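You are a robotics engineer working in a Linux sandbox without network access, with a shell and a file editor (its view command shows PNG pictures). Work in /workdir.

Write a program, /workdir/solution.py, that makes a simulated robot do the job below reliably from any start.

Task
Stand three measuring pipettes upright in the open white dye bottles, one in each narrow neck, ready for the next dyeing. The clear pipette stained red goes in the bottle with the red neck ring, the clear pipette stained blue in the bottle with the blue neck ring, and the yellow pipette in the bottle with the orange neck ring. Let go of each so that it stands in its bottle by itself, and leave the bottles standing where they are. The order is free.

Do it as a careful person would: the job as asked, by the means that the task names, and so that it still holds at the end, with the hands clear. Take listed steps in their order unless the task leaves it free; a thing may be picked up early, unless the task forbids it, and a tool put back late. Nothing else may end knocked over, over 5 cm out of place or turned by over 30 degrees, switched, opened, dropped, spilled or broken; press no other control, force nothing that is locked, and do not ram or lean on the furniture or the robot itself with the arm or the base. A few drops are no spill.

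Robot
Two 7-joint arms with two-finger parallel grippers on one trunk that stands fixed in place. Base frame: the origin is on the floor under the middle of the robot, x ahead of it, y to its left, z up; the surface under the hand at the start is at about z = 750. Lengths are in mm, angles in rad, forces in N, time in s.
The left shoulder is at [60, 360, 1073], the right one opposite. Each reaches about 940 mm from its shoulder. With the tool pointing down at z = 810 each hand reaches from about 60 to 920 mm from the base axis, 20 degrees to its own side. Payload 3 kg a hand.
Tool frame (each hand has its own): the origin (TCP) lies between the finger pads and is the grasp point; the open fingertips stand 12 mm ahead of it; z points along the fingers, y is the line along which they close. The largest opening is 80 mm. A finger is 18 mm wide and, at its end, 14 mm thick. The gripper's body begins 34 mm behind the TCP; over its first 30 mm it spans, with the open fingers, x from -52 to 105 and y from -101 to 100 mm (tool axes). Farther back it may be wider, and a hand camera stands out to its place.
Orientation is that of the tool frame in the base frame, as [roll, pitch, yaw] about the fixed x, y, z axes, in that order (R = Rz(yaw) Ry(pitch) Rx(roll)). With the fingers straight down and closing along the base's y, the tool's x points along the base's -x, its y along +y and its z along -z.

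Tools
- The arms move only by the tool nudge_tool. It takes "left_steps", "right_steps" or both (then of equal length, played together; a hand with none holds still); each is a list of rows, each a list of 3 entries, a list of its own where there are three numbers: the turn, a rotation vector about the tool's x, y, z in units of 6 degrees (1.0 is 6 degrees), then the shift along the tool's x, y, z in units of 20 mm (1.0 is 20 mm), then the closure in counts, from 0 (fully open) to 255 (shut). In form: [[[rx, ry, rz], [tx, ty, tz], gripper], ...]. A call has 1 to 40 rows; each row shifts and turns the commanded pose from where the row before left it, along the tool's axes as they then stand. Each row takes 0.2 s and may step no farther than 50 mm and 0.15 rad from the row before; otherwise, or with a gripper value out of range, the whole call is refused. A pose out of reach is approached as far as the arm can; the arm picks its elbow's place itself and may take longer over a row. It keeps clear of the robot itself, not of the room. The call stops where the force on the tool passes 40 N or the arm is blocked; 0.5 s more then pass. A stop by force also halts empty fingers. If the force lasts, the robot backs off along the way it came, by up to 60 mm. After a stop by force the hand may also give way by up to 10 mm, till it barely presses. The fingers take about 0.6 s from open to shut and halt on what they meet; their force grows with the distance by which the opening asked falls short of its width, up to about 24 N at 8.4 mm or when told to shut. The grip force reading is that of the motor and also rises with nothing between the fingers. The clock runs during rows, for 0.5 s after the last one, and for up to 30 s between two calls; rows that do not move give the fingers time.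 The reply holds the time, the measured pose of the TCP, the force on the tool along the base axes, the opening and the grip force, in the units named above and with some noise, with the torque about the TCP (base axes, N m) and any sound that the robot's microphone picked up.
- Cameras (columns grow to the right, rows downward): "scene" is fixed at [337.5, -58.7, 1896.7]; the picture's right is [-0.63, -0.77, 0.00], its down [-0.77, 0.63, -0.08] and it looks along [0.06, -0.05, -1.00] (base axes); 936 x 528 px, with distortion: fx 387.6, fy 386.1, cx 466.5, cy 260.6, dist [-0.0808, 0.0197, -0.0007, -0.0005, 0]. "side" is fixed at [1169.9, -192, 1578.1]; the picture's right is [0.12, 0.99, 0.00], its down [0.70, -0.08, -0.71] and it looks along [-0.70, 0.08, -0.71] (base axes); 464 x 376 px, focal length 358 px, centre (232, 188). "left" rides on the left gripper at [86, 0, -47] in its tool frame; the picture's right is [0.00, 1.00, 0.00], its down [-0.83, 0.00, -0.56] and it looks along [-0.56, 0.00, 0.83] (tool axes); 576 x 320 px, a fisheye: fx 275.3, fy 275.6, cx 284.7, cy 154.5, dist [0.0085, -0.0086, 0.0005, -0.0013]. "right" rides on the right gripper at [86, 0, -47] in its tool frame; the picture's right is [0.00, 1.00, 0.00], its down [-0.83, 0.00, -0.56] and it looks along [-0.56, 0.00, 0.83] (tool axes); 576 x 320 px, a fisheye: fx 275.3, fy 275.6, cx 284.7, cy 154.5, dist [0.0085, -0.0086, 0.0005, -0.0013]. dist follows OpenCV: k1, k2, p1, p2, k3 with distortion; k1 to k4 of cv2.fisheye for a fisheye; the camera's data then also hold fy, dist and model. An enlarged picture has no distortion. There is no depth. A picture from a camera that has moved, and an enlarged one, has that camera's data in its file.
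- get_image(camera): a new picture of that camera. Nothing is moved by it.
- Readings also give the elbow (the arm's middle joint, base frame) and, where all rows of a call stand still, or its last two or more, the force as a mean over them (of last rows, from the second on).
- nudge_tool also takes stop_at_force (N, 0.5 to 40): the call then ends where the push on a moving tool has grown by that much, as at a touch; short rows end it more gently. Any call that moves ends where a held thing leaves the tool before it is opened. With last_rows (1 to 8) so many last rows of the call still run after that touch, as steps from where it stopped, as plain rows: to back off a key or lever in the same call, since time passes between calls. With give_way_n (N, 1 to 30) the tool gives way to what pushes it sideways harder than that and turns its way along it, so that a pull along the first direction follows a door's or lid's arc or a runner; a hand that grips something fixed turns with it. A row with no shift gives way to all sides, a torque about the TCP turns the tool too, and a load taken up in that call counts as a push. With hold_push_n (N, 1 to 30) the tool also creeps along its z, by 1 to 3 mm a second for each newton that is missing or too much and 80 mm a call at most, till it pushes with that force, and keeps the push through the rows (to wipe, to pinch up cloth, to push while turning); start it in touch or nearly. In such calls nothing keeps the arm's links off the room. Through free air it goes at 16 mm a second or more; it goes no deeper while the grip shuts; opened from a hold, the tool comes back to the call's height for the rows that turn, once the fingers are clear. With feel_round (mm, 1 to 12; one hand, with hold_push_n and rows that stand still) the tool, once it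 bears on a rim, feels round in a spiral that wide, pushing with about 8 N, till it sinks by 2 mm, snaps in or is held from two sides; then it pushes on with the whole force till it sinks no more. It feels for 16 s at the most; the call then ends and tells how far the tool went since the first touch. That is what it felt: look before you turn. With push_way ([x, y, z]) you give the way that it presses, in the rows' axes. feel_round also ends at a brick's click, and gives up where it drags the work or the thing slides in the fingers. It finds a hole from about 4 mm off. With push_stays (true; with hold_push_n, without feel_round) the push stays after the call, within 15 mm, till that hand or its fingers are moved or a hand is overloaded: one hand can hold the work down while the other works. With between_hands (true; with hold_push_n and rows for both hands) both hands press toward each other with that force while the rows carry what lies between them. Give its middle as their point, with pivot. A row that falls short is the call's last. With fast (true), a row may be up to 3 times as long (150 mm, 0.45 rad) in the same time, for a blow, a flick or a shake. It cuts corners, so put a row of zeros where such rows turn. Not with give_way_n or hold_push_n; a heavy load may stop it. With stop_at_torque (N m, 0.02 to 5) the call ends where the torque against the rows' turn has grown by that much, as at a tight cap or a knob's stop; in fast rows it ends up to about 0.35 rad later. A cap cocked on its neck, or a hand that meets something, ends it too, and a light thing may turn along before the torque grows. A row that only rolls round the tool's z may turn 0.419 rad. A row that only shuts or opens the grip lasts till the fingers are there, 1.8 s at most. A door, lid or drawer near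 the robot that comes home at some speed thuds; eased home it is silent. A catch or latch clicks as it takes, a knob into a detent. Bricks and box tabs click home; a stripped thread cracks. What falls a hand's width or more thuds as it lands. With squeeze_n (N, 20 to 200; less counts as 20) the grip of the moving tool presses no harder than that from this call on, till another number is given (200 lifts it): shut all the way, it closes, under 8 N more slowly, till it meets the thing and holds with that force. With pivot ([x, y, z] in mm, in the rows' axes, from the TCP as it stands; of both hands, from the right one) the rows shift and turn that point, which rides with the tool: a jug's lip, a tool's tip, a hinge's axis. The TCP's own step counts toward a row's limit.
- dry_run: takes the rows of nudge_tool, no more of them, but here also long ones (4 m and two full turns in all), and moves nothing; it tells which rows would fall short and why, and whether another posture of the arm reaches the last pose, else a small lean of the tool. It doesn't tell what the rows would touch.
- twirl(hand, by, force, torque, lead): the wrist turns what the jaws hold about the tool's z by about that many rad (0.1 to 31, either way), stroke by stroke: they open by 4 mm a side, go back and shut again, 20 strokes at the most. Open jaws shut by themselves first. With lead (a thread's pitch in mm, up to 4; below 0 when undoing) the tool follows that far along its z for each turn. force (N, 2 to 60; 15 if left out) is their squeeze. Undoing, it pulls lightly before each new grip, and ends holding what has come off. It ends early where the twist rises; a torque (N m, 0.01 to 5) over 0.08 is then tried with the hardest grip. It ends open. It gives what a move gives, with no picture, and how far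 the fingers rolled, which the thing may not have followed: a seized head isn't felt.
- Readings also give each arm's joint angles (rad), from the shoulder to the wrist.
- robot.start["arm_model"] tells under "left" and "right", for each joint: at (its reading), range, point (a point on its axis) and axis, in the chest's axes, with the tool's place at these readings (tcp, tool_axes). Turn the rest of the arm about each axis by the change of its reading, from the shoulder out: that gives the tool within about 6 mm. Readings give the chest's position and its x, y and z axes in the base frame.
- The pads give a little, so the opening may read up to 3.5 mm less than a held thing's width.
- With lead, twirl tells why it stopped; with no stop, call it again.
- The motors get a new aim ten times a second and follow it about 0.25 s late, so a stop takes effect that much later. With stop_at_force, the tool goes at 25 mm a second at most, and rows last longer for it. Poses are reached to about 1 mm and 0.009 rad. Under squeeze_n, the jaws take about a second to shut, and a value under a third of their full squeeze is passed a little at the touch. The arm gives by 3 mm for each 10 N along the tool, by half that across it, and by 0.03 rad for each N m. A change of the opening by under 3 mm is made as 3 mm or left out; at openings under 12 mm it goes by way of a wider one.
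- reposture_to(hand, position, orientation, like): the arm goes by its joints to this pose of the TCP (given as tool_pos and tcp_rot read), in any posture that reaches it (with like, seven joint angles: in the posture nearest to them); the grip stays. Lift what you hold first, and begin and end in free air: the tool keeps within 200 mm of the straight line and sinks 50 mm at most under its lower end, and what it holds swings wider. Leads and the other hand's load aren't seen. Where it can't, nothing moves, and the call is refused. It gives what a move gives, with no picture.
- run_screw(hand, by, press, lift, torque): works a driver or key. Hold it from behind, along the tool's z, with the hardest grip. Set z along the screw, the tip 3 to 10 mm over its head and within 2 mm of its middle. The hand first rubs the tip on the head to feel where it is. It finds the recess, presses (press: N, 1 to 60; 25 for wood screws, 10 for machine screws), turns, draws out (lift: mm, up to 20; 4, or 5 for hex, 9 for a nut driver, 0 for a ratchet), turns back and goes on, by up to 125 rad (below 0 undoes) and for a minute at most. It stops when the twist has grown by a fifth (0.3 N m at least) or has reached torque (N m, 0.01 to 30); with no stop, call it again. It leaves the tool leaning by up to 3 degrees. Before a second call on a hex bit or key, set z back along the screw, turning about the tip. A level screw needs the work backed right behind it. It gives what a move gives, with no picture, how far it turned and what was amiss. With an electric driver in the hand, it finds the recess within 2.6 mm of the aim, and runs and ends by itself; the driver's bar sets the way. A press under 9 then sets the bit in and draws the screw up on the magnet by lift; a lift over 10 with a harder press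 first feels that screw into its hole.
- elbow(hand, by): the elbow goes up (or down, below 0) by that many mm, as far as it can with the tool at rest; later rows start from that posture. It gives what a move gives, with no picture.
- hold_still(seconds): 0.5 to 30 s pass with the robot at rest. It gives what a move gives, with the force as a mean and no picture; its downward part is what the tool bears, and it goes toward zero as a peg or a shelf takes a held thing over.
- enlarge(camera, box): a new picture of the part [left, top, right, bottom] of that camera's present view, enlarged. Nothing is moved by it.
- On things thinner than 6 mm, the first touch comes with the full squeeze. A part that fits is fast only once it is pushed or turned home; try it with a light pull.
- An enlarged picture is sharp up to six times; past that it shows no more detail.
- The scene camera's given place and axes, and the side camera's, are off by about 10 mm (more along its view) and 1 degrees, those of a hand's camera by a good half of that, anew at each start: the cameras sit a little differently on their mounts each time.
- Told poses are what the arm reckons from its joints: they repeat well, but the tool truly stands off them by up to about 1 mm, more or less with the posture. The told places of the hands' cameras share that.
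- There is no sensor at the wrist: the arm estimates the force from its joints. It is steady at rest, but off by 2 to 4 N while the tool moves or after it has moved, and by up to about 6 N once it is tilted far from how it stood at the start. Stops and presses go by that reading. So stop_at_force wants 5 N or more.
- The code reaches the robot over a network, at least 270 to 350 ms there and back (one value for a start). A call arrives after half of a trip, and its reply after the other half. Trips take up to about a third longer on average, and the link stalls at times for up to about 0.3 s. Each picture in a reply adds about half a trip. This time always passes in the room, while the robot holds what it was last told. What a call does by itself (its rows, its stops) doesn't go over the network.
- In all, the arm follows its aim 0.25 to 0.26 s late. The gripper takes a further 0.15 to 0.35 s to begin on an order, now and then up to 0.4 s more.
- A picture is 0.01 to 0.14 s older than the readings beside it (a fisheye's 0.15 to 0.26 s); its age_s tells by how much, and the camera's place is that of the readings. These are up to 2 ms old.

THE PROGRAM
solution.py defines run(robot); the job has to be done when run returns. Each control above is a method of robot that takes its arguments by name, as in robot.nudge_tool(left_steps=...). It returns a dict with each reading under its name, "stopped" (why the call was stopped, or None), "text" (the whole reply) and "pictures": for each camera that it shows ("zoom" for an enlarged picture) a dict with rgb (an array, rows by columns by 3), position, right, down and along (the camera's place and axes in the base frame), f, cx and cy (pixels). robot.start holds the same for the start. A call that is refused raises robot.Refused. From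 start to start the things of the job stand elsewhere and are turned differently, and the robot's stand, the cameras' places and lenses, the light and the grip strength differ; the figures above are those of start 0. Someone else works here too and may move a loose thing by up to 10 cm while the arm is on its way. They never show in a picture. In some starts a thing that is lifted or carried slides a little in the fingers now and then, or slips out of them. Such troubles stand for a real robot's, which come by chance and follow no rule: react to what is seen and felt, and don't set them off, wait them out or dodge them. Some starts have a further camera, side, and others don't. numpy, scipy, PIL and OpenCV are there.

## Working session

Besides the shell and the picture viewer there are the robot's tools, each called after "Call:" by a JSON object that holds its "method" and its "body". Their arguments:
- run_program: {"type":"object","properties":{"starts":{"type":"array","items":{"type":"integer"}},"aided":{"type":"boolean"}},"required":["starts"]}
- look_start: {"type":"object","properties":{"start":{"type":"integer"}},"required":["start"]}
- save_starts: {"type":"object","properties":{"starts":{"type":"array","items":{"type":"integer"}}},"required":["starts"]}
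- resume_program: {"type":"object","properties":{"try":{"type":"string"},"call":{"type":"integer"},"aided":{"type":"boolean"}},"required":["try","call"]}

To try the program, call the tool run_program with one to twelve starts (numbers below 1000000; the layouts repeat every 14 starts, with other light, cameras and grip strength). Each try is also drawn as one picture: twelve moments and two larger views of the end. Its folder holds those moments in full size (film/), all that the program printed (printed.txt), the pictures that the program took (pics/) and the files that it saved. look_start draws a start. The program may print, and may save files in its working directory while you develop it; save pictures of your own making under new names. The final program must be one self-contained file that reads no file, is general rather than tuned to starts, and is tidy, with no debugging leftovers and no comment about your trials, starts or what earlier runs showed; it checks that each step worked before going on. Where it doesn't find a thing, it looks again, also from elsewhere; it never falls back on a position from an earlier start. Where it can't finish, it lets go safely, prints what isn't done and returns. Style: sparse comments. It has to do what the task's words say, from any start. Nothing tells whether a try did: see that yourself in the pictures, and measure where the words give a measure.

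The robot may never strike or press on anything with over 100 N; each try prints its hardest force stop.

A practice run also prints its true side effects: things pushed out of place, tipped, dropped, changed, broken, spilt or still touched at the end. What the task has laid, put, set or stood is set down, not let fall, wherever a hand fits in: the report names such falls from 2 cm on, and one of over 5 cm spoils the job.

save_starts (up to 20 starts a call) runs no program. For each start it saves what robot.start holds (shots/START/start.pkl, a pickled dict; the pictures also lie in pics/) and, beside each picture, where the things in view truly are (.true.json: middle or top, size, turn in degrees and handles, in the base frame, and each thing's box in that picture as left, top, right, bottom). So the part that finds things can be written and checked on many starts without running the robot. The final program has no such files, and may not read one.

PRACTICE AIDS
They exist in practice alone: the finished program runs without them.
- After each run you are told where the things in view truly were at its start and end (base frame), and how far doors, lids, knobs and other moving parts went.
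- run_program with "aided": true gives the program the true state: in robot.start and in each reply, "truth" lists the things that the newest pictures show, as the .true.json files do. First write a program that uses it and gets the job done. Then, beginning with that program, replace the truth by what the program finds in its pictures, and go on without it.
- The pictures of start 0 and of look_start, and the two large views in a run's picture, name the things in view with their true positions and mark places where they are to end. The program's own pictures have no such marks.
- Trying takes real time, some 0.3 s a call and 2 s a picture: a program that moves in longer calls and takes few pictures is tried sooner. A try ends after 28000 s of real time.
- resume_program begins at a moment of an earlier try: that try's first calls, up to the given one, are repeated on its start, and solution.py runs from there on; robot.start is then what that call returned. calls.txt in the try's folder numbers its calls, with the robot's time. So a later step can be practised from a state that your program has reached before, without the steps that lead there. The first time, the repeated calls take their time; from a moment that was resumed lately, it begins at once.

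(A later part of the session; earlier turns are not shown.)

```bash
cd /workdir; cat src/60_motion.py src/70_plans.py
```

```text
# ---------------------------------------------------------------- moving and looking

class Body:
    """Both arms with their cameras; every move is checked against the terrain and the other arm."""

    def __init__(self, robot):
        self.robot = robot
        self.arms = {side: Arm(robot.start, side) for side in SIDES}
        self.cameras = {side: Camera(robot.start["pictures"][side], self.arms[side]) for side in SIDES}
        self.terrain = Terrain()
        self.random = np.random.default_rng(0)

    def other(self, arm):
        return self.arms[OTHER[arm.side]]

    def call(self, control, **arguments):
        try:
            reply = getattr(self.robot, control)(**arguments)
        except self.robot.Refused as refusal:
            raise NoWay(f"{control} was refused: {refusal}") from None
        for arm in self.arms.values():
            arm.read(reply)
        return reply

    def nudge(self, arm, steps, **options):
        closure = int(round(255 * (1 - arm.opening / 80)))
        rows = [[[float(v) for v in spin / rad(6)], [float(v) for v in shift / 20], closure] for spin, shift in steps]
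        return self.call("nudge_tool", **{arm.side + "_steps": rows}, **options)

    def slide(self, arm, p, R=None, step=30.0, touch=None):
        """Move the tool in a straight line; says whether it got there."""
        R = arm.R if R is None else R
        spin, shift = Rotation.from_matrix(arm.R.T @ R).as_rotvec(), arm.R.T @ (p - arm.p)
        count = min(int(max(np.linalg.norm(shift) / step, np.linalg.norm(spin) / 0.1)) + 1, 40)
        steps = [(spin / count, turn(-spin * i / count) @ shift / count) for i in range(count)]
        reply = self.nudge(arm, steps, **({"stop_at_force": touch} if touch else {}))
        return not reply["stopped"] and np.linalg.norm(arm.p - p) < 4

    def grip(self, arm, opening):
        arm.opening = opening
        still = [(np.zeros(3), np.zeros(3))]
        self.nudge(arm, still * (6 if opening == 0 else 2), squeeze_n=SQUEEZE)

    def room(self, arm, q, other_q=None):
        """The least clearance that postures leave for a move through free air, above where a bottle might stand."""
        other = self.other(arm)
        centres, radii = arm.balls(q, with_load=True)
        above = np.minimum(self.terrain.clearance(centres, 50), centres[..., 2] - TABLE - BOTTLE_HEIGHT) - radii
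        loads = slice(LINK_BALLS.stop + len(HAND_BALLS), None)
        above[:, loads] = np.minimum(self.terrain.clearance(centres, 16), centres[..., 2] - TABLE - BOTTLE_HEIGHT)[:, loads]
        gap = arms_gap(arm, q, other, other.q if other_q is None else other_q)
        return np.min([above[:, 3:].min(1), own_gap(arm, q), gap - 10], axis=0)

    def link_room(self, arm, q):
        """The least clearance of the forearm and wrist, for postures with the hand down among the things."""
        centres, radii = arm.balls(q)
        return (self.terrain.clearance(centres, 50) - radii)[:, 3:LINK_BALLS.stop].min(1)

    def skin_room(self, p, R, skin, reach):
        return self.terrain.clearance(place(p, R, skin), reach).min(1)

    def postures(self, arm, p, R):
        """For each pose the most comfortable posture and its cost, infinite where there is none."""
        seeds = arm.seeds(p, R)
        count = seeds.shape[1]
        q, arrived = arm.inverse(np.repeat(p, count, 0), np.repeat(R, count, 0), seeds.reshape(-1, 7))
        cost = np.where(arrived & (own_gap(arm, q) > 0), arm.strain(q) + 0.08 * np.abs(q - arm.q).sum(1), np.inf)
        best = cost.reshape(-1, count).argmin(1) + count * np.arange(len(p))
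        return q[best], cost[best]

    def route(self, arm, goal):
        """Postures that lead to the goal by straight joint moves, or None."""
        start_room, goal_room = self.room(arm, np.array([arm.q, goal]))

        def free(a, b):
            q = np.linspace(a, b, int(np.abs(b - a).max() / 0.04) + 2)
            need = np.minimum(15.0, np.minimum(start_room - 3 + 60 * np.abs(q - arm.q).max(1),
                                               goal_room - 3 + 60 * np.abs(q - goal).max(1)))
            return (self.room(arm, q) >= need).all()

        if free(arm.q, goal):
            return [goal]
        share = self.random.uniform(0.1, 0.9, (300, 1))
        vias = share * arm.q + (1 - share) * goal + self.random.normal(0, 0.35, (300, 7)) - [0, 0.2, 0, 0, 0, 0, 0]
        vias = np.clip(vias, arm.low + 0.2, arm.high - 0.2)
        vias = vias[(self.room(arm, vias) > 30) & (vias[:, 3] > 0.8)]
        vias = vias[np.argsort(np.linalg.norm(vias - arm.q, axis=1) + np.linalg.norm(vias - goal, axis=1))][:60]
        firsts = [via for via in vias if free(arm.q, via)]
        for via in firsts:
            if free(via, goal):
                return [via, goal]
        lasts = [via for via in vias if free(via, goal)]
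        return next(([a, b, goal] for a in firsts[:8] for b in lasts[:8] if free(a, b)), None)

    def swing(self, arm, goal):
        """Go to a posture through free air, in legs short enough to stay near a straight line."""
        route = self.route(arm, goal)
        if route is None:
            raise NoWay(f"the {arm.side} arm has no free way")
        for posture in route:
            start = arm.q
            for legs in range(1, 6):
                path = arm.forward(np.linspace(start, posture, 8 * legs + 1))[0]
                bows = [path[i:i + 9] - np.linspace(path[i], path[i + 8], 9) for i in range(0, 8 * legs, 8)]
                if np.linalg.norm(bows, axis=-1).max() < 100 and np.min(bows, (0, 1))[2] > -30:
                    break
            for q in np.linspace(start, posture, legs + 1)[1:]:
                p, R = arm.forward(q)[:2]
                reply = self.call("reposture_to", hand=arm.side, position=p[0].tolist(), like=q.tolist(),
                                  orientation=Rotation.from_matrix(R[0]).as_euler("xyz").tolist())
                if reply["stopped"]:
                    raise Setback(f"the {arm.side} arm was stopped: {reply['stopped']}")

    def go(self, arm, p, R, extra=0.0, reserved=()):
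        """Go to the cheapest of these poses that has room, also for postures reserved for the other arm."""
        q, cost = self.postures(arm, p, R)
        for other_q in (self.other(arm).q, *reserved):
            cost[self.room(arm, q, other_q) < 10] = np.inf
        for i in np.argsort(cost + extra)[:min(np.isfinite(cost).sum(), 6)]:
            with contextlib.suppress(NoWay):
                self.swing(arm, q[i])
                return True
        return False

    def standoff(self, arm, p, R, q, way):
        """The nearest posture with free air round it, straight along that way from the pose; or None."""
        distances = np.arange(0, 261, 20.0)
        postures, arrived = arm.inverse(p + distances[:, None] * way, R, np.tile(q, (len(distances), 1)))
        good = np.minimum.accumulate(arrived) & (self.room(arm, postures) > 14)
        return postures[good.argmax()] if good.any() else None

    def withdraw(self, arm, way=UP):
        """Slide out into free air."""
        if self.room(arm, arm.q[None])[0] < 8:
            posture = self.standoff(arm, arm.p, arm.R, arm.q, way)
            self.slide(arm, arm.p + 60 * way if posture is None else arm.forward(posture)[0][0], step=20.0)

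    def park(self, arm):
        spots = arm.shoulder + grid((330, 400), np.sign(arm.shoulder[1]) * np.array([180, 110]), (170, 240))
        if np.linalg.norm(spots - arm.p, axis=1).min() > 20:
            self.go(arm, spots, np.tile(np.diag([-1.0, 1.0, -1.0]), (len(spots), 1, 1)), 0.2 * np.arange(len(spots)))

    def camera_poses(self, arm, target, eyes, spins):
        """Tool poses that put the camera at each eye, facing the target, for each spin about the line of sight."""
        camera = self.cameras[arm.side]
        eyes, spins = np.repeat(eyes, len(spins), 0), np.tile(spins, len(eyes))
        along = unit(target - eyes)
        right = unit(np.cross(heading(spins) - 0.5 * along * [0, 0, 1], along))
        R = np.stack([right, np.cross(along, right), along], -1) @ turn([rad(-6), 0, 0]) @ camera.axes.T
        return eyes - R @ camera.offset, R

    def look_from(self, arm, target, eyes, extra, spins=rad(np.arange(0, 360, 30)), reserved=()):
        """Bring the camera to the cheapest of these eyes; says whether there was one."""
        if arm.opening < 80:
            self.grip(arm, 80.0)
        p, R = self.camera_poses(arm, target, eyes, spins)
        return len(eyes) > 0 and self.go(arm, p, R, np.repeat(extra, len(spins)), reserved)

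    def snap(self, arm, points, margin=0.0):
        camera = self.cameras[arm.side]
        reply = self.robot.enlarge(camera=arm.side, box=camera.box_round(arm, points, margin))
        return View(reply["pictures"]["zoom"], camera, (arm.p, arm.R), arm.width)


# ---------------------------------------------------------------- choosing grips and poses

def grips_on(rod, u, slant, roll, flip):
    """Tool poses that pinch the pipette at u, and the ways of approach square to it.

    At no slant the fingers point along the pipette to its tip, with no roll they come from above,
    and with a positive flip the camera is on the tip's side."""
    u, slant, roll, flip = (np.asarray(part, float)[:, None] for part in np.broadcast_arrays(u, slant, roll, flip))
    level, upper = across(rod.axis)
    inward = -np.cos(roll) * upper - np.sin(roll) * level
    z = np.sin(slant) * inward - np.cos(slant) * rod.axis
    x = -flip * (np.sin(slant) * rod.axis + np.cos(slant) * inward)
    return rod.at(u[:, 0]), np.stack([x, np.cross(z, x), z], -1), inward


def poses_holding(load, middles, axes, spins):
    """Tool poses that give a held pipette these middles and axes, each with its spin about the axis."""
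    middles, axes, spins = np.broadcast_arrays(middles, axes, np.asarray(spins)[:, None])
    R = turn(axes * spins) @ np.array([turn_between(load.axis, axis) for axis in axes])
    return middles - R @ load.middle, R


def by_stem(load):
    return load.place_of(np.zeros(3)) < BULB_FROM + 4


def backwards(R):
    return -unit(R[:, 2] * [1, 1, 0])


def second_grips(load):
    """Where the other hand can take a held pipette by its bulb: poses in the holder's tool frame, and costs."""
    rolls = rad(np.arange(0, 360, 30))
    slant, roll, flip = np.vstack([grid([0], rolls, [1]), grid([rad(40)], rolls, (1, -1))]).T
    level, upper = across(load.axis)
    p, R, _ = grips_on(load, BULB_GRIP + 2, slant, np.arctan2(level[1], upper[1]) + roll, flip)
    skin = np.vstack([box_skin(PALM_BOXES[:4], 20), box_skin(finger_boxes(TAKING_OPENING), 11), box_skin(finger_boxes(6), 11)])
    boxes = np.vstack([hand_boxes(TAKING_OPENING), finger_boxes(6)])
    ahead = unit(UP - load.axis * load.axis[2])
    gaps = np.min([box_distance(place(p + shift, R, skin), boxes).min(1)
                   for shift in (0, 40 * load.axis, 30 * ahead)], axis=0)
    cost = 0.5 * np.abs(np.sin(roll)) + 0.3 * slant + 0.1 * np.maximum(16 - gaps, 0)
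    return p[gaps > 7], R[gaps > 7], cost[gaps > 7]


class Planner(Body):
    """Chooses among sampled poses by cost; after setbacks the costs are jittered so that other ones get a turn."""

    def __init__(self, robot):
        super().__init__(robot)
        self.jitter = 0.0

    def shaken(self, cost):
        return cost + self.jitter * self.random.random(cost.shape)

    def working_postures(self, arm, p, R):
        q, cost = self.postures(arm, p, R)
        return q, np.where(self.link_room(arm, q) > 5, cost, np.inf)

    def plan_standing(self, arm, load, rim):
        """The best pose with the pipette on the bottle's floor or, if it is held by the stem, part way in."""
        depth, slack = (ENTRY, ENTRY - 14) if by_stem(load) else (SEATED, 12)
        p, R = poses_holding(load, rim + (HALF - depth) * UP, UP, rad(np.arange(0, 360, 15)))
        short = np.maximum(3 - self.skin_room(p, R, finger_skin(RELEASE_OPENING, 6), 2), 0)
        short = np.maximum(short, 6 - self.skin_room(p, R, PALM_SKIN, 6))
        p, R, short = (part[short < slack] for part in (p + short[:, None] * UP, R, short))
        if not len(p):
            return None
        q, cost = self.working_postures(arm, p, R)
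        cost[~arm.inverse(p + 135 * UP, R, q)[1]] = np.inf
        cost += 0.05 * np.clip(15 - self.skin_room(p, R, PALM_SKIN, 20), 0, 20) + 2 * short / slack
        cost += np.clip(np.linalg.norm(R - arm.R, axis=(1, 2)), 0, 0.3) * (load is arm.load)
        cost, best = self.shaken(cost), None
        grips = second_grips(load) if by_stem(load) else None
        for i in np.argsort(cost)[:np.isfinite(cost).sum()]:
            if best and cost[i] > best.cost - 1:
                break
            plan = Standing(cost[i], p[i], R[i], q[i], depth - short[i])
            if grips:
                taking = self.plan_taking(arm, plan, grips)
                plan = taking and plan._replace(cost=cost[i] + taking.cost)
            if plan and (not best or plan.cost < best.cost):
                best = plan
        return best

    def plan_taking(self, giver, held, grips):
        """The pose in which the other hand takes the bulb from the giver, who then backs out of its way down."""
        taker = self.other(giver)
        path = held.p + np.outer(np.linspace(0, RETREAT, 6), backwards(held.R))
        out, reached = giver.inverse(path[-1] + np.outer((0, 80), UP), held.R, [held.q] * 2)
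        if (not len(grips[2]) or not reached.all() or own_gap(giver, out).min() < 0
                or self.link_room(giver, out).min() < 5 or self.skin_room(path, held.R[None], PALM_SKIN, 6).min() < 4):
            return None
        p, R = held.p + grips[0] @ held.R.T, held.R @ grips[1]
        q, cost = self.postures(taker, p, R)
        seated = p - (SEATED - held.depth) * UP
        low, reached = taker.inverse(seated, R, q, rounds=12)
        high, reached_high = taker.inverse(p + 100 * UP, R, q, rounds=12)
        gap = np.min([arms_gap(taker, own, giver, other[None], hands=False)
                      for own, other in ((q, held.q), (high, held.q), (q, out[0]), (q, out[1]))], axis=0)
        clear = (reached & reached_high & (gap > 15) & (self.link_room(taker, low) > 5)
                 & (self.skin_room(seated, R, PALM_SKIN, 6) > 6))
        cost = self.shaken(np.where(clear, cost + grips[2] + np.maximum(50 - gap, 0) / 50, np.inf))
        best = cost.argmin()
        return Standing(cost[best], p[best], R[best], q[best], held.depth) if clear.any() and cost[best] < np.inf else None

    def standing_cost(self, arm, load, rim):
        """What it costs to stand the pipette, allowing that a bulb may pitch a little in the fingers."""
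        spins = turn(np.outer(rad([0] if by_stem(load) else [0, -8, 8]), [0, 1, 0]))
        plans = [self.plan_standing(arm, load.from_tool(np.zeros(3), spin), rim) for spin in spins]
        if not plans[0]:
            return np.inf
        return np.mean([plan.cost if plan else 8.0 for plan in plans]) + HANDOVER_COST * by_stem(load)

    def swivels_freely(self, rod, u, skew):
        """Whether the pipette has room to turn on the table about the place u."""
        places = np.arange(-HALF, HALF + 1, 4.0)
        swept = rod.at(u) + (rod.at(places) - rod.at(u)) @ turn(np.outer(np.linspace(0, -skew, 16), UP))
        return self.terrain.clearance(swept, 10).min() > -4

    def free_grips(self, rod, wet):
        """Grips on a lying pipette that leave the hand clear; one that is skewed swivels it as the fingers shut."""
        lying = rod.at(BULB)[2] < TABLE + 13
        rolls = rad([0, -4, 4] if lying else [0, -12, 12, -24, 24, -36, 36])
        rows = grid(np.arange(-48, 13, 10), rad([60, 75, 90, 105, 120]), rolls, (1, -1))
        if not wet:
            rows = np.vstack([rows, grid([BULB_GRIP], rad([30, 45, 60, 75, 90]), rolls, (1, -1))])
        u, slant, roll, _ = rows.T
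        centres, square, square_inward = grips_on(rod, *rows.T)
        styles = [(34.0, 0.0, 0.0), (24.0, 0.0, 0.5)]
        styles += [(34 + 0.3 * abs(skew), rad(skew), 0.5 + abs(skew) / 30) for skew in (-42, -30, -15, 15, 30, 42) if lying]
        found = []
        for opening, skew, surcharge in styles:
            R, inward = turn(skew * UP) @ square, square_inward @ turn(skew * UP).T
            skin = np.vstack([finger_skin(opening), finger_skin(2 * radius_at(BULB))])
            shallow = np.maximum(0.5 - self.skin_room(centres, R, skin, 2), 0) / -inward[:, 2]
            bite = 12 * np.sin(slant) + 9 * np.abs(np.cos(slant)) - shallow
            p = centres - shallow[:, None] * inward
            for i in np.nonzero(bite > np.where(u > BULB_FROM, 3.8, 2.4))[0]:
                path, turns = p[i] - np.outer((0, APPROACH / 2, APPROACH), inward[i]), np.tile(R[i], (3, 1, 1))
                load = rod.to_tool(centres[i] - shallow[i] * square_inward[i], square[i])
                if (self.skin_room(path, turns, PALM_SKIN, 4).min() < 3
                        or self.skin_room(path[1:], turns[1:], skin, 2).min() < 1
                        or box_distance(load.at(np.linspace(-HALF, HALF, 38)), PALM_BOXES).min() < 10
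                        or skew and not self.swivels_freely(rod, u[i], skew)):
                    continue
                tight = (np.clip(10 - self.skin_room(path[:1], turns[:1], PALM_SKIN, 12)[0], 0, 15) / 15
                         + np.clip(-self.skin_room(path[:1], turns[:1], skin, 6)[0], 0, 6) / 8)
                cost = surcharge + tight + 0.25 * max(8 - bite[i], 0) + 1.5 * roll[i] ** 2
                found.append(Grip(cost, p[i], R[i], inward[i], opening, load, tuple(rows[i, [0, 1, 3]])))
        return found

    def plan_grip(self, rod, rim, wet):
        """The hand, the grip and the posture above it that lead to the bottle most easily."""
        grips = self.free_grips(rod, wet)
        if not grips:
            raise Setback("no grip has room round the pipette")
        options = []
        for arm in self.arms.values():
            q, cost = self.working_postures(arm, np.array([g.p for g in grips]), np.array([g.R for g in grips]))
            cost = self.shaken(cost + [grip.cost for grip in grips])
            options += [(cost[i], arm, grips[i], q[i]) for i in np.nonzero(np.isfinite(cost))[0]]
        onward, totals = {}, []
        for cost, arm, grip, q in sorted(options, key=lambda option: option[0] + HANDOVER_COST * by_stem(option[2].load)):
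            key = arm.side, grip.kind
            alike = sum(known[0] == arm.side and known[1][1:] == grip.kind[1:] for known in onward)
            least = cost + (HANDOVER_COST + 1) * by_stem(grip.load)
            if key not in onward and alike < 2 and least < min((total[0] for total in totals), default=np.inf):
                onward[key] = self.standing_cost(arm, grip.load, rim)
            totals.append((cost + onward.get(key, np.inf), cost, arm, grip, q))
        for _, _, arm, grip, q in sorted(totals, key=lambda total: total[:2])[:25]:
            arm.load = grip.load
            posture = self.standoff(arm, grip.p - APPROACH * grip.inward, grip.R, q, UP)
            arm.load = None
            if posture is not None and self.route(arm, posture) is not None:
                return arm, grip, posture
        raise Setback("neither hand reaches a grip on the pipette")

    def plan_laying(self, arm):
        """A pose with the held pipette low over a free part of the table, and a posture in free air above it."""
        count = 1500
        known = np.column_stack([self.terrain.x.ravel(), self.terrain.y.ravel()])
        known = known[(self.terrain.heights(50).ravel() < TABLE + 9) & (known[:, 0] > min(rim[0] for rim in self.terrain.bottles.values()) + 80)]
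        middles = np.column_stack([self.random.choice(known, count), np.full(count, TABLE)])
        azimuth, spins = self.random.uniform(0, 2 * np.pi, (2, count))
        p, R = poses_holding(arm.load, middles, heading(azimuth, rad(self.random.choice((2, 2, 10, 20), count))), spins)
        own = arm.load.at(np.arange(-HALF, HALF + 1, 4.0))
        lift = -np.min([self.skin_room(p, R, own, 10) - 4, self.skin_room(p, R, finger_skin(30, 6), 4) - 1,
                        self.skin_room(p, R, PALM_SKIN, 10) - 4], axis=0)
        flat = self.terrain.heights(20)[self.terrain.cells(place(p, R, own))].max(1) < TABLE + 9
        lift_cost = lift / 4 + 20 * ~flat
        few = np.argsort(lift_cost)[:150]
        p, R = p[few] + lift[few, None] * UP, R[few]
        q, cost = self.working_postures(arm, p, R)
        cost += lift_cost[few]
        for i in np.argsort(cost)[:min(np.isfinite(cost).sum(), 20)]:
            posture = self.standoff(arm, p[i], R[i], q[i], UP)
            if posture is not None and self.route(arm, posture) is not None:
                return p[i], R[i], posture
        raise Setback("there is no free place to lay the pipette")
```

```bash
cd /workdir; cat src/75_look.py src/80_job.py; cat dev_tail.py
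```

```text
# ---------------------------------------------------------------- looking for things

# For the left hand, mirrored for the right: x and y of the spot looked at, azimuth, tilt and spin of the camera.
SURVEY = ((420, 230, 0, 5, 0), (430, 20, 90, 15, 60), (780, 30, 0, 25, 20), (790, 290, 30, 12, -30),
          (600, 170, 180, 25, 120))


def sight_blocked(arm, eyes, points):
    """For each eye the share of the points that this arm hides."""
    lines = points[:, None] + np.linspace(0.03, 1, 30)[:, None] * (eyes[:, None, None] - points[:, None])
    centres, radii = arm.balls(arm.q[None])
    links = np.linalg.norm(lines[..., None, :] - centres[0, LINK_BALLS], axis=-1) - radii[LINK_BALLS]
    gaps = np.minimum(box_distance((lines - arm.p) @ arm.R, hand_boxes(arm.width)), links.min(-1))
    return (gaps.min(2) < 4).mean(1)


class Observer(Planner):
    """Keeps what the hands' cameras have shown: the bottles, the terrain and the likely places of the pipettes."""

    def __init__(self, robot):
        super().__init__(robot)
        self.calibration = Calibration(list(self.cameras.values()))
        self.sightings = {colour: [] for colour in BOTTLE_FOR}
        self.surveys = 0

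    def free_arms(self, point):
        """The empty hands, the one nearer to the point first."""
        arms = [arm for arm in self.arms.values() if not arm.load]
        return sorted(arms, key=lambda arm: np.linalg.norm(arm.shoulder - point))

    def survey(self):
        """Look over the whole table, each time from somewhat different places."""
        views, spread = [], min(self.surveys, 1)
        self.surveys += 1
        for arm in self.free_arms(-UP):
            self.park(self.other(arm))
            mirror, own = np.sign(arm.shoulder[1]), []
            for row in SURVEY:
                x, y, azimuth, tilt, spin = row + spread * self.random.normal(0, (50, 50, 40, 5, 10))
                target = np.array([x, mirror * y, TABLE + 20])
                eyes = target - np.outer((440, 490), heading(rad(-mirror * azimuth), rad(tilt - 90)))
                spins = rad(-mirror * (spin + np.array([0, -15, 15, -40, 40])))
                if self.look_from(arm, target, eyes, np.array([0.0, 2.0]), spins):
                    own.append(self.snap(arm, target, 230))
            if own:
                balance_colours(self.cameras[arm.side], own)
            views += own
        self.calibration.add(views)
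        self.terrain.bottles.update(find_bottles(views))
        rods = find_rods(views)
        self.sightings = {colour: stained(views, rods, colour, 0.25)[:2] for colour in BOTTLE_FOR}
        self.terrain.work = [rods[0].middle for rods in self.sightings.values() if rods]
        self.terrain.measure(views, np.array([640.0, 0.0]), 600)

    def note_bottles(self, views):
        """Take over the bottles' places from these views; gives the ring colours seen."""
        known = self.terrain.bottles
        found = {ring: rim for ring, rim in find_bottles(views).items()
                 if np.linalg.norm(rim - known.get(ring, rim)) < 140}
        known.update(found)
        self.terrain.changed()
        return set(found)

    def views_round(self, target):
        """Four pictures of a spot on the table from round about it."""
        views = []
        azimuth, tilt, distance = grid(rad(np.arange(0, 360, 30)), rad([8, 20, 30]), (320, 390)).T
        sights = heading(azimuth, np.pi / 2 - tilt)
        for arm in self.free_arms(target):
            self.park(self.other(arm))
            while len(views) < 4:
                cost = self.shaken((distance - 320) / 100 + 2 * np.abs(tilt - rad(22)))
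                for view in views:
                    apart = np.linalg.norm(sights - unit(view.position - target), axis=1)
                    cost = cost + np.interp(apart, (0.15, 0.25, 0.55), (50, 4, 0))
                few = np.argsort(cost)[:min((cost < 20).sum(), 36)]
                if not self.look_from(arm, target, target + (distance[:, None] * sights)[few], cost[few]):
                    break
                views.append(self.snap(arm, target, 170))
            if len(views) >= 3:
                return views
        raise Setback("the cameras cannot get round the pipette")

    def locate(self, colour):
        """The pipette's pose from close by, with the terrain round it."""
        if not self.sightings[colour] or BOTTLE_FOR[colour] not in self.terrain.bottles:
            self.survey()
        if BOTTLE_FOR[colour] not in self.terrain.bottles:
            raise Setback(f"the bottle with the {BOTTLE_FOR[colour]} ring is not in sight")
        sightings = self.sightings[colour]
        while sightings:
            guess = sightings.pop(0)
            target = guess.at(CAP) - 50 * unit(guess.axis * [1, 1, 0])
            views = self.views_round(target)
            self.calibration.add(views)
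            self.note_bottles(views)
            rods = stained(views, find_rods(views, target), colour, 0.3)
            sightings[:0] = rods[:1]
            if rods and rods[0].score > 0.42 and np.linalg.norm(rods[0].at(CAP - 50) - target) < 45:
                self.terrain.work.append(rods[0].middle)
                self.terrain.mark(BOTTLE_FOR[colour], filled=False)
                self.terrain.measure(views, target, 190, rods[:1])
                self.terrain.leave_out(rods[0])
                return rods[0]
            if rods and rods[0].distance(guess) < 10:
                sightings.pop(0)
        raise Setback("the pipette is not in sight")

    def still_there(self, arm, rod):
        """Whether the hand's own camera sees the pipette where it lay."""
        view = self.snap(arm, rod.at(np.array([-HALF, HALF])), 40)
        shown = OUTLINE[view.shows(rod.at(OUTLINE[:, 0]))]
        return len(shown) > 30 and stray(view, rod, shown) < 5

    def watch(self, arm, points, sideways, reserved=()):
        """Two pictures of these points from apart, best taken along sideways, with the other arm's postures kept free."""
        target = points.mean(0)
        azimuth, elevation, distance = grid(rad(np.arange(0, 360, 15)), rad([25, 38, 52]), (270, 340)).T
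        sights = heading(azimuth, elevation)
        eyes = target + distance[:, None] * sights
        cost = (6 * sight_blocked(self.other(arm), eyes, points) + elevation + (distance - 270) / 200
                + np.maximum(np.linalg.norm(eyes - arm.shoulder, axis=1) - 650, 0) / 100)
        cost, extra = self.shaken(cost), 2 * (1 - np.abs(sights @ sideways))
        views = []
        for _ in range(2):
            order = np.argsort(cost + extra)
            if not any(self.look_from(arm, target, eyes[few], (cost + extra)[few], reserved=reserved)
                       for few in (order[:36], order[36:100])):
                raise Setback(f"the {arm.side} camera finds no place to watch from")
            views.append(self.snap(arm, points, 60))
            apart = np.linalg.norm(np.cross(sights, unit(views[0].position - target)), axis=1)
            extra = extra / 2 + np.interp(apart, (0.25, 0.45, 0.75), (20, 3, 0))
        return views

    def measure_load(self, arm, views):
        """Find how the pipette sits in the fingers."""
        self.check_hold(arm)
        load = fit_load(views, arm)
        if load.score < 0.2:
            raise Setback("the pipette does not show clearly in the fingers")
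        arm.load = load

    def check_entry(self, arm, rim):
        """See from the other hand that the bottle and the pipette over it are still in line."""
        self.check_hold(arm)
        view = self.snap(self.other(arm), np.array([rim - 10 * UP, arm.held().at(BULB_FROM)]), 60)
        seen, support = fit_bottle([view], rim, 1.0)
        if support < 0.2 or np.linalg.norm(np.cross(seen - rim, unit(rim - view.position))) > 3:
            raise Setback("the bottle has moved")
        outline = free_part(OUTLINE, arm.load)
        if stray(view, arm.held(), outline[arm.held().at(outline[:, 0])[:, 2] > rim[2] + 3]) > 4:
            raise Setback("the pipette has shifted in the fingers")

    def check_hold(self, arm):
        if not arm.holds():
            raise Setback("the pipette is not in the fingers")

    def stands(self, colour):
        """Whether the pictures show a bulb rising from this pipette's bottle."""
        ring = BOTTLE_FOR[colour]
        if ring not in self.terrain.bottles:
            return False
        rim = self.terrain.bottles[ring]
        arm = self.free_arms(rim)[0]
        self.park(self.other(arm))
        views = self.watch(arm, rim + np.outer((-20, 0, 20, 40), UP), np.zeros(3))
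        if ring not in self.note_bottles(views) or fit_standing(views, self.terrain.bottles[ring]).score < 0.4:
            return False
        self.terrain.mark(ring, filled=True)
        return True


# ---------------------------------------------------------------- the job

class Job(Observer):
    def pick(self, colour):
        """Take the pipette from where it lies; gives the hand that holds it."""
        rod = self.locate(colour)
        for arm in self.arms.values():
            self.park(arm)
        arm, grip, posture = self.plan_grip(rod, self.terrain.bottles[BOTTLE_FOR[colour]], colour in WET)
        before = grip.p - APPROACH * grip.inward
        self.grip(arm, grip.opening)
        self.swing(arm, posture)
        self.approach(arm, before + 50 * UP, grip.R)
        if not self.still_there(arm, rod):
            raise Setback("the pipette is not where it lay")
        self.approach(arm, before, grip.R)
        self.reach_in(arm, grip, feel=rod.at(BULB)[2] < TABLE + 13)
        self.grip(arm, 0)
        self.check_hold(arm)
        arm.load, self.sightings[colour] = grip.load, []
        self.withdraw(arm)
        self.check_hold(arm)
        return arm

    def approach(self, arm, p, R):
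        if not self.slide(arm, p, R, touch=TOUCH):
            raise Setback(f"the {arm.side} hand met something on its way")

    def reach_in(self, arm, grip, feel):
        """Bring the open fingers round the pipette; with feel they find the table by touch and stop just over it."""
        if self.slide(arm, grip.p + 6 * feel * grip.inward, grip.R, step=2.0, touch=TOUCH) and not feel:
            return
        if (grip.p - arm.p) @ grip.inward > 3.5:
            raise Setback("the fingers met something beside the pipette")
        self.slide(arm, arm.p - 1.2 * grip.inward, grip.R)

    def come_down(self, arm, p, R, q):
        """Go through free air to above this pose, and from there straight down to it."""
        posture = self.standoff(arm, p, R, q, UP)
        if posture is None:
            raise NoWay(f"the {arm.side} hand has no room over the bottle")
        self.swing(arm, posture)
        self.approach(arm, p, R)

    def hover(self, arm, rim):
        """Hold the pipette upright with its tip over the rim; gives the pose that it is to be lowered to."""
        plan = self.plan_standing(arm, arm.load, rim)
        if not plan:
            raise Setback("the hands have no room at the bottle")
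        above = plan.p + (plan.depth + HOVER) * UP
        if np.linalg.norm(above - arm.p) < 40 and np.trace(arm.R.T @ plan.R) > 2.85:
            self.approach(arm, above, plan.R)
        else:
            self.park(self.other(arm))
            self.withdraw(arm)
            self.come_down(arm, above, plan.R, plan.q)
        return plan

    def aim(self, arm, ring):
        """Hover and correct till the other hand sees the pipette in line with the neck; gives the way down."""
        for _ in range(5):
            plan = self.hover(arm, self.terrain.bottles[ring])
            self.check_hold(arm)
            points = self.terrain.bottles[ring] + np.outer((-10, 0, 20, 45, 70, 95), UP)
            if by_stem(arm.load):
                points = np.vstack([points[:3], arm.held().at(np.array([-50, 35, 55, HALF]))])
            views = self.watch(self.other(arm), points, arm.R[:, 1], [plan.q, (plan.q + arm.q) / 2])
            self.measure_load(arm, views)
            if ring not in self.note_bottles(views):
                self.withdraw(arm)
                self.survey()
                continue
            misses = arm.held().at(np.array([-HALF, HALF])) - self.terrain.bottles[ring]
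            descent, room = misses[0, 2] + plan.depth, arm.p[2] - plan.p[2]
            if np.linalg.norm(misses[:, :2], axis=1).max() < 4 and misses[0, 2] > 8 and descent < room + 6:
                return -np.append(misses[:, :2].mean(0), min(descent, room))
        raise Setback("the pipette does not come to rest over the neck")

    def hand_over(self, giver, depth):
        """With the tip that deep in the bottle, the other hand takes the pipette by its bulb; gives that hand."""
        taker = self.other(giver)
        plan = self.plan_taking(giver, Standing(0.0, giver.p, giver.R, giver.q, depth), second_grips(giver.load))
        if not plan:
            raise Setback("the other hand does not reach the bulb")
        self.grip(taker, TAKING_OPENING)
        try:
            self.come_down(taker, plan.p, plan.R, plan.q)
            self.check_hold(giver)
            self.grip(taker, 0)
            self.check_hold(taker)
        except Setback:
            self.grip(taker, TAKING_OPENING)
            self.withdraw(taker)
            self.park(taker)
            raise
        taker.load = giver.held().to_tool(taker.p, taker.R)
        self.let_go(giver, TAKING_OPENING)
        self.slide(giver, giver.p + 30 * backwards(giver.R), touch=TOUCH)
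        self.slide(giver, giver.p + (RETREAT - 30) * backwards(giver.R), step=15.0)
        self.withdraw(giver)
        self.park(giver)
        return taker

    def stand(self, arm, colour):
        """Lower the held pipette onto its bottle's floor and let go."""
        ring = BOTTLE_FOR[colour]
        way = self.aim(arm, ring)
        rim, bottom, R = self.terrain.bottles[ring], arm.p + way, arm.R

        def depth():
            return rim[2] - arm.held().at(-HALF)[2]

        for stop in (-6, ENTRY):
            self.approach(arm, np.append(bottom[:2], max(bottom[2], arm.p[2] + depth() - stop)), R)
            self.check_entry(arm, rim)
        if by_stem(arm.load):
            arm = self.hand_over(arm, depth())
            bottom, R = arm.p - (SEATED - depth()) * UP, arm.R
        self.check_hold(arm)
        if not self.slide(arm, bottom, R, touch=TOUCH) and arm.p[2] - bottom[2] > 15:
            raise Setback("the pipette met something in the bottle")
        self.let_go(arm, RELEASE_OPENING)
        self.slide(arm, arm.p + 70 * UP, R, step=15.0)
        self.terrain.mark(ring, filled=True)
        self.withdraw(arm)

    def let_go(self, arm, opening):
        self.grip(arm, opening)
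        arm.load = None

    def put_down(self, arm, colour):
        """Lay the held pipette on a free part of the table."""
        self.park(self.other(arm))
        p, R, posture = self.plan_laying(arm)
        self.swing(arm, posture)
        self.slide(arm, p, R, touch=TOUCH)
        self.sightings[colour] = [arm.held()]
        self.let_go(arm, 30.0)
        self.withdraw(arm)

    def recover(self):
        """Bring both hands into free air, and open those that have lost their hold."""
        for arm in self.arms.values():
            if arm.opening == 0 and not (arm.load and arm.holds()):
                self.let_go(arm, 30.0)
            self.withdraw(arm)

    def holder(self):
        return next((arm for arm in self.arms.values() if arm.load), None)

    def place(self, colour):
        """One attempt at a pipette, from wherever the last one ended."""
        self.stand(self.holder() or self.pick(colour), colour)

    def attempt(self, colour, step, *arguments):
        """Run a step and give its answer; after a setback, clear the hands and give False."""
        try:
            return step(*arguments) is not False
        except Setback as setback:
            print(f"{colour} pipette: {setback}")
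            with contextlib.suppress(Setback):
                self.recover()
            return False

    def deliver(self, colour, boldness):
        """Try a few times to stand one pipette, and end with empty hands."""
        for tries in range(3):
            self.jitter = 0.5 * (tries + boldness)
            if self.attempt(colour, self.place, colour):
                break
            if not self.holder() and not self.sightings[colour] and self.attempt(colour, self.stands, colour):
                break
        for _ in range(4):
            if self.holder():
                self.attempt(colour, self.put_down, self.holder(), colour)

    def work(self):
        missing = ["yellow", "red", "blue"]
        for boldness in range(4):
            for colour in missing:
                if not self.holder():
                    self.deliver(colour, boldness)
            self.jitter = 0.0
            missing = [colour for colour in BOTTLE_FOR if not self.attempt(colour, self.stands, colour)]
            if not missing:
                break
        for arm in self.arms.values():
            with contextlib.suppress(Setback):
                self.park(arm)
        for colour in missing:
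            print(f"Not done: the {colour} pipette is not seen standing in the bottle with the {BOTTLE_FOR[colour]} ring.")


def run(robot):
    Job(robot).work()


# ================= development log
import pickle, time, traceback
LOG = []
class Spy:
    def __init__(s, robot): s.r = robot; s.truth = {}; s.t = 0; s.n = 0; s.last = robot.start; s.note(robot.start)
    def note(s, r):
        s.t = r.get('t', s.t)
        for t in r.get('truth', []): s.truth[t['name'] + (str(round(t['centre'][1] / 1000)) if 0 else '')] = t
    def __getattr__(s, k):
        a = getattr(s.r, k)
        if k in ('start', 'Refused'): return a
        def f(**kw):
            try: r = a(**kw)
            except s.r.Refused as e:
                say('  REFUSED', k, e, {x: np.round(y, 2).tolist() for x, y in kw.items() if x in ('position', 'like')}, 'from', s.last['left_joint angles'], s.last['right_joint angles'], kw.get('hand')); raise
            s.note(r); s.n += 1; s.last = r if 't' in r and 'left_tool_pos' in r else s.last; s.any = r
            if r.get('stopped'): say('  stopped', k, str(r['stopped'])[:150])
            return r
        return f
SPY = None
NOTES = open('notes.txt', 'w')
def say(*a):
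    with np.printoptions(precision=1, suppress=True, linewidth=200):
        print('[%3d %4.0fs]' % (SPY.n, SPY.t), *a, file=NOTES, flush=True)
def pack(v):
    return dict(jpg=cv2.imencode('.png', v.raw[..., ::-1])[1], f=v.f, centre=v.centre, told=v.told, told_axes=v.told_axes, tool=v.tool,
                opening=v.opening, error=v.camera.error.copy(), gains=v.camera.gains.copy(), truth=getattr(v, 'truth', None))
def keep(kind, views, **kw):
    pickle.dump(dict(kind=kind, call=SPY.n, views=[pack(v) for v in views], **kw), open('log_%03d_%s.pkl' % (SPY.n, kind), 'wb'))
def rs(r): return '%.2f m=%s a=%s' % (r.score, np.round(r.middle, 1), np.round(r.axis, 3).tolist())
def rt(r): return (r.middle, r.axis, r.score)
def wrap(owner, name, after):
    get = (lambda: owner[name]) if isinstance(owner, dict) else (lambda: getattr(owner, name))
    f = get()
    def g(*a, **k):
        t = time.process_time()
        try: r = f(*a, **k)
        except Setback as e: say(name, 'SETBACK', e); raise
        after(r, time.process_time() - t, *a, **k); return r
    g.__name__ = name
    if isinstance(owner, dict): owner[name] = g
    else: setattr(owner, name, g)
G = globals()
wrap(Body, 'snap', lambda r, t, *a, **k: setattr(r, 'truth', SPY.any.get('truth')))
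wrap(G, 'find_rods', lambda r, t, views, near=None: (keep('rods', views, near=near, rods=[rt(x) for x in r]), say('find_rods %.0fs' % t, len(views), ' | '.join('%.2f %s %s' % (x.score, x.middle.round(), np.round(list(stains(views, x).values()), 2).tolist()) for x in r[:5] if x.score > 0.22))))
wrap(G, 'find_bottles', lambda r, t, views: say('bottles', {k: v.round(1).tolist() for k, v in r.items()}))
wrap(G, 'fit_load', lambda r, t, views, arm: (keep('load', views, p=arm.p, R=arm.R, prior=rt(arm.load), load=rt(r)), say('fit_load %.1fs' % t, arm.side, rs(r), 'shift %.1f' % r.distance(arm.load), 'w %.1f' % arm.width, 'base', r.from_tool(arm.p, arm.R).middle, 'each', np.round([rate_rod([v], r.from_tool(arm.p, arm.R), free_part(OUTLINE, r)) for v in views], 2).tolist())))
wrap(G, 'fit_standing', lambda r, t, views, rim: (keep('standing', views, rim=rim, rod=rt(r)), say('fit_standing', rs(r))))
wrap(G, 'stray', lambda r, t, view, rod, outline: (keep('stray', [view], rod=rt(rod), outline=outline), say('stray %.1f score %.2f' % (r, fit_rod([view], rod, ((1.2, 0.8), (0.5, 0.3)), outline).score))))
wrap(G, 'fit_bottle', lambda r, t, views, rim, reach=2.0: len(views) == 1 and say('bottle check', r[0] - rim, '%.2f' % r[1]))
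def _there(r, t, self, arm, rod):
    say('still_there', r)
LASTVIEW = [None]
wrap(Body, 'snap', lambda r, t, *a, **k: LASTVIEW.__setitem__(0, r))
wrap(Observer, 'still_there', _there)
def _grip(r, t, self, rod, rim, wet):
    arm, g, q = r
    say('plan_grip %.0fs' % t, arm.side, 'u=%d a=%.0f flip=%d roll=%.0f open=%.0f cost %.2f' % (g.kind[0], np.degrees(g.kind[1]), g.kind[2], np.degrees(np.arcsin(g.R[2, 1])), g.opening, g.cost), g.p, rs(rod))
wrap(Planner, 'plan_grip', _grip)
wrap(Observer, 'locate', lambda r, t, self, c: pickle.dump(dict(measured=self.terrain.measured.astype(np.float16), bottles=self.terrain.bottles, work=self.terrain.work, filled=self.terrain.filled, rod=rt(r), colour=c), open('terr_%03d.pkl' % SPY.n, 'wb')))
wrap(Body, 'slide', lambda r, t, self, arm, p, *a, **k: say('  slide', arm.side, r, arm.p, 'err', arm.p - p, 'F', SPY.last[arm.side + '_ft_force']))
wrap(Body, 'grip', lambda r, t, self, arm, o: say('  grip', arm.side, o, arm.width))
wrap(Body, 'go', lambda r, t, self, arm, *a, **k: r or say('  go failed', arm.side))
wrap(Job, 'hover', lambda r, t, self, arm, rim: say('hover', arm.side, '%.0fs cost %.2f depth %.1f' % (t, r.cost, r.depth), 'z', np.round(r.R[:, 2], 2).tolist()))
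wrap(Observer, 'watch', lambda r, t, *a, **k: keep('watch', r))
wrap(Job, 'come_down', lambda r, t, self, arm, p, R, q: say('come_down', arm.side, p, 'z', np.round(R[:, 2], 2).tolist(), 'x', np.round(R[:, 0], 2).tolist()))
wrap(Job, 'aim', lambda r, t, *a: say('way', r))
for n in ('survey', 'pick', 'hand_over', 'aim', 'stand', 'put_down', 'recover'):
    wrap(Job, n, lambda r, t, *a, n=n: say(n, 'done', *[x for x in a[1:] if isinstance(x, str)]))
_run = run
def run(robot):
    global SPY
    SPY = Spy(robot)
    try: _run(SPY)
    except Exception: say(traceback.format_exc()); raise
    say('end')
```

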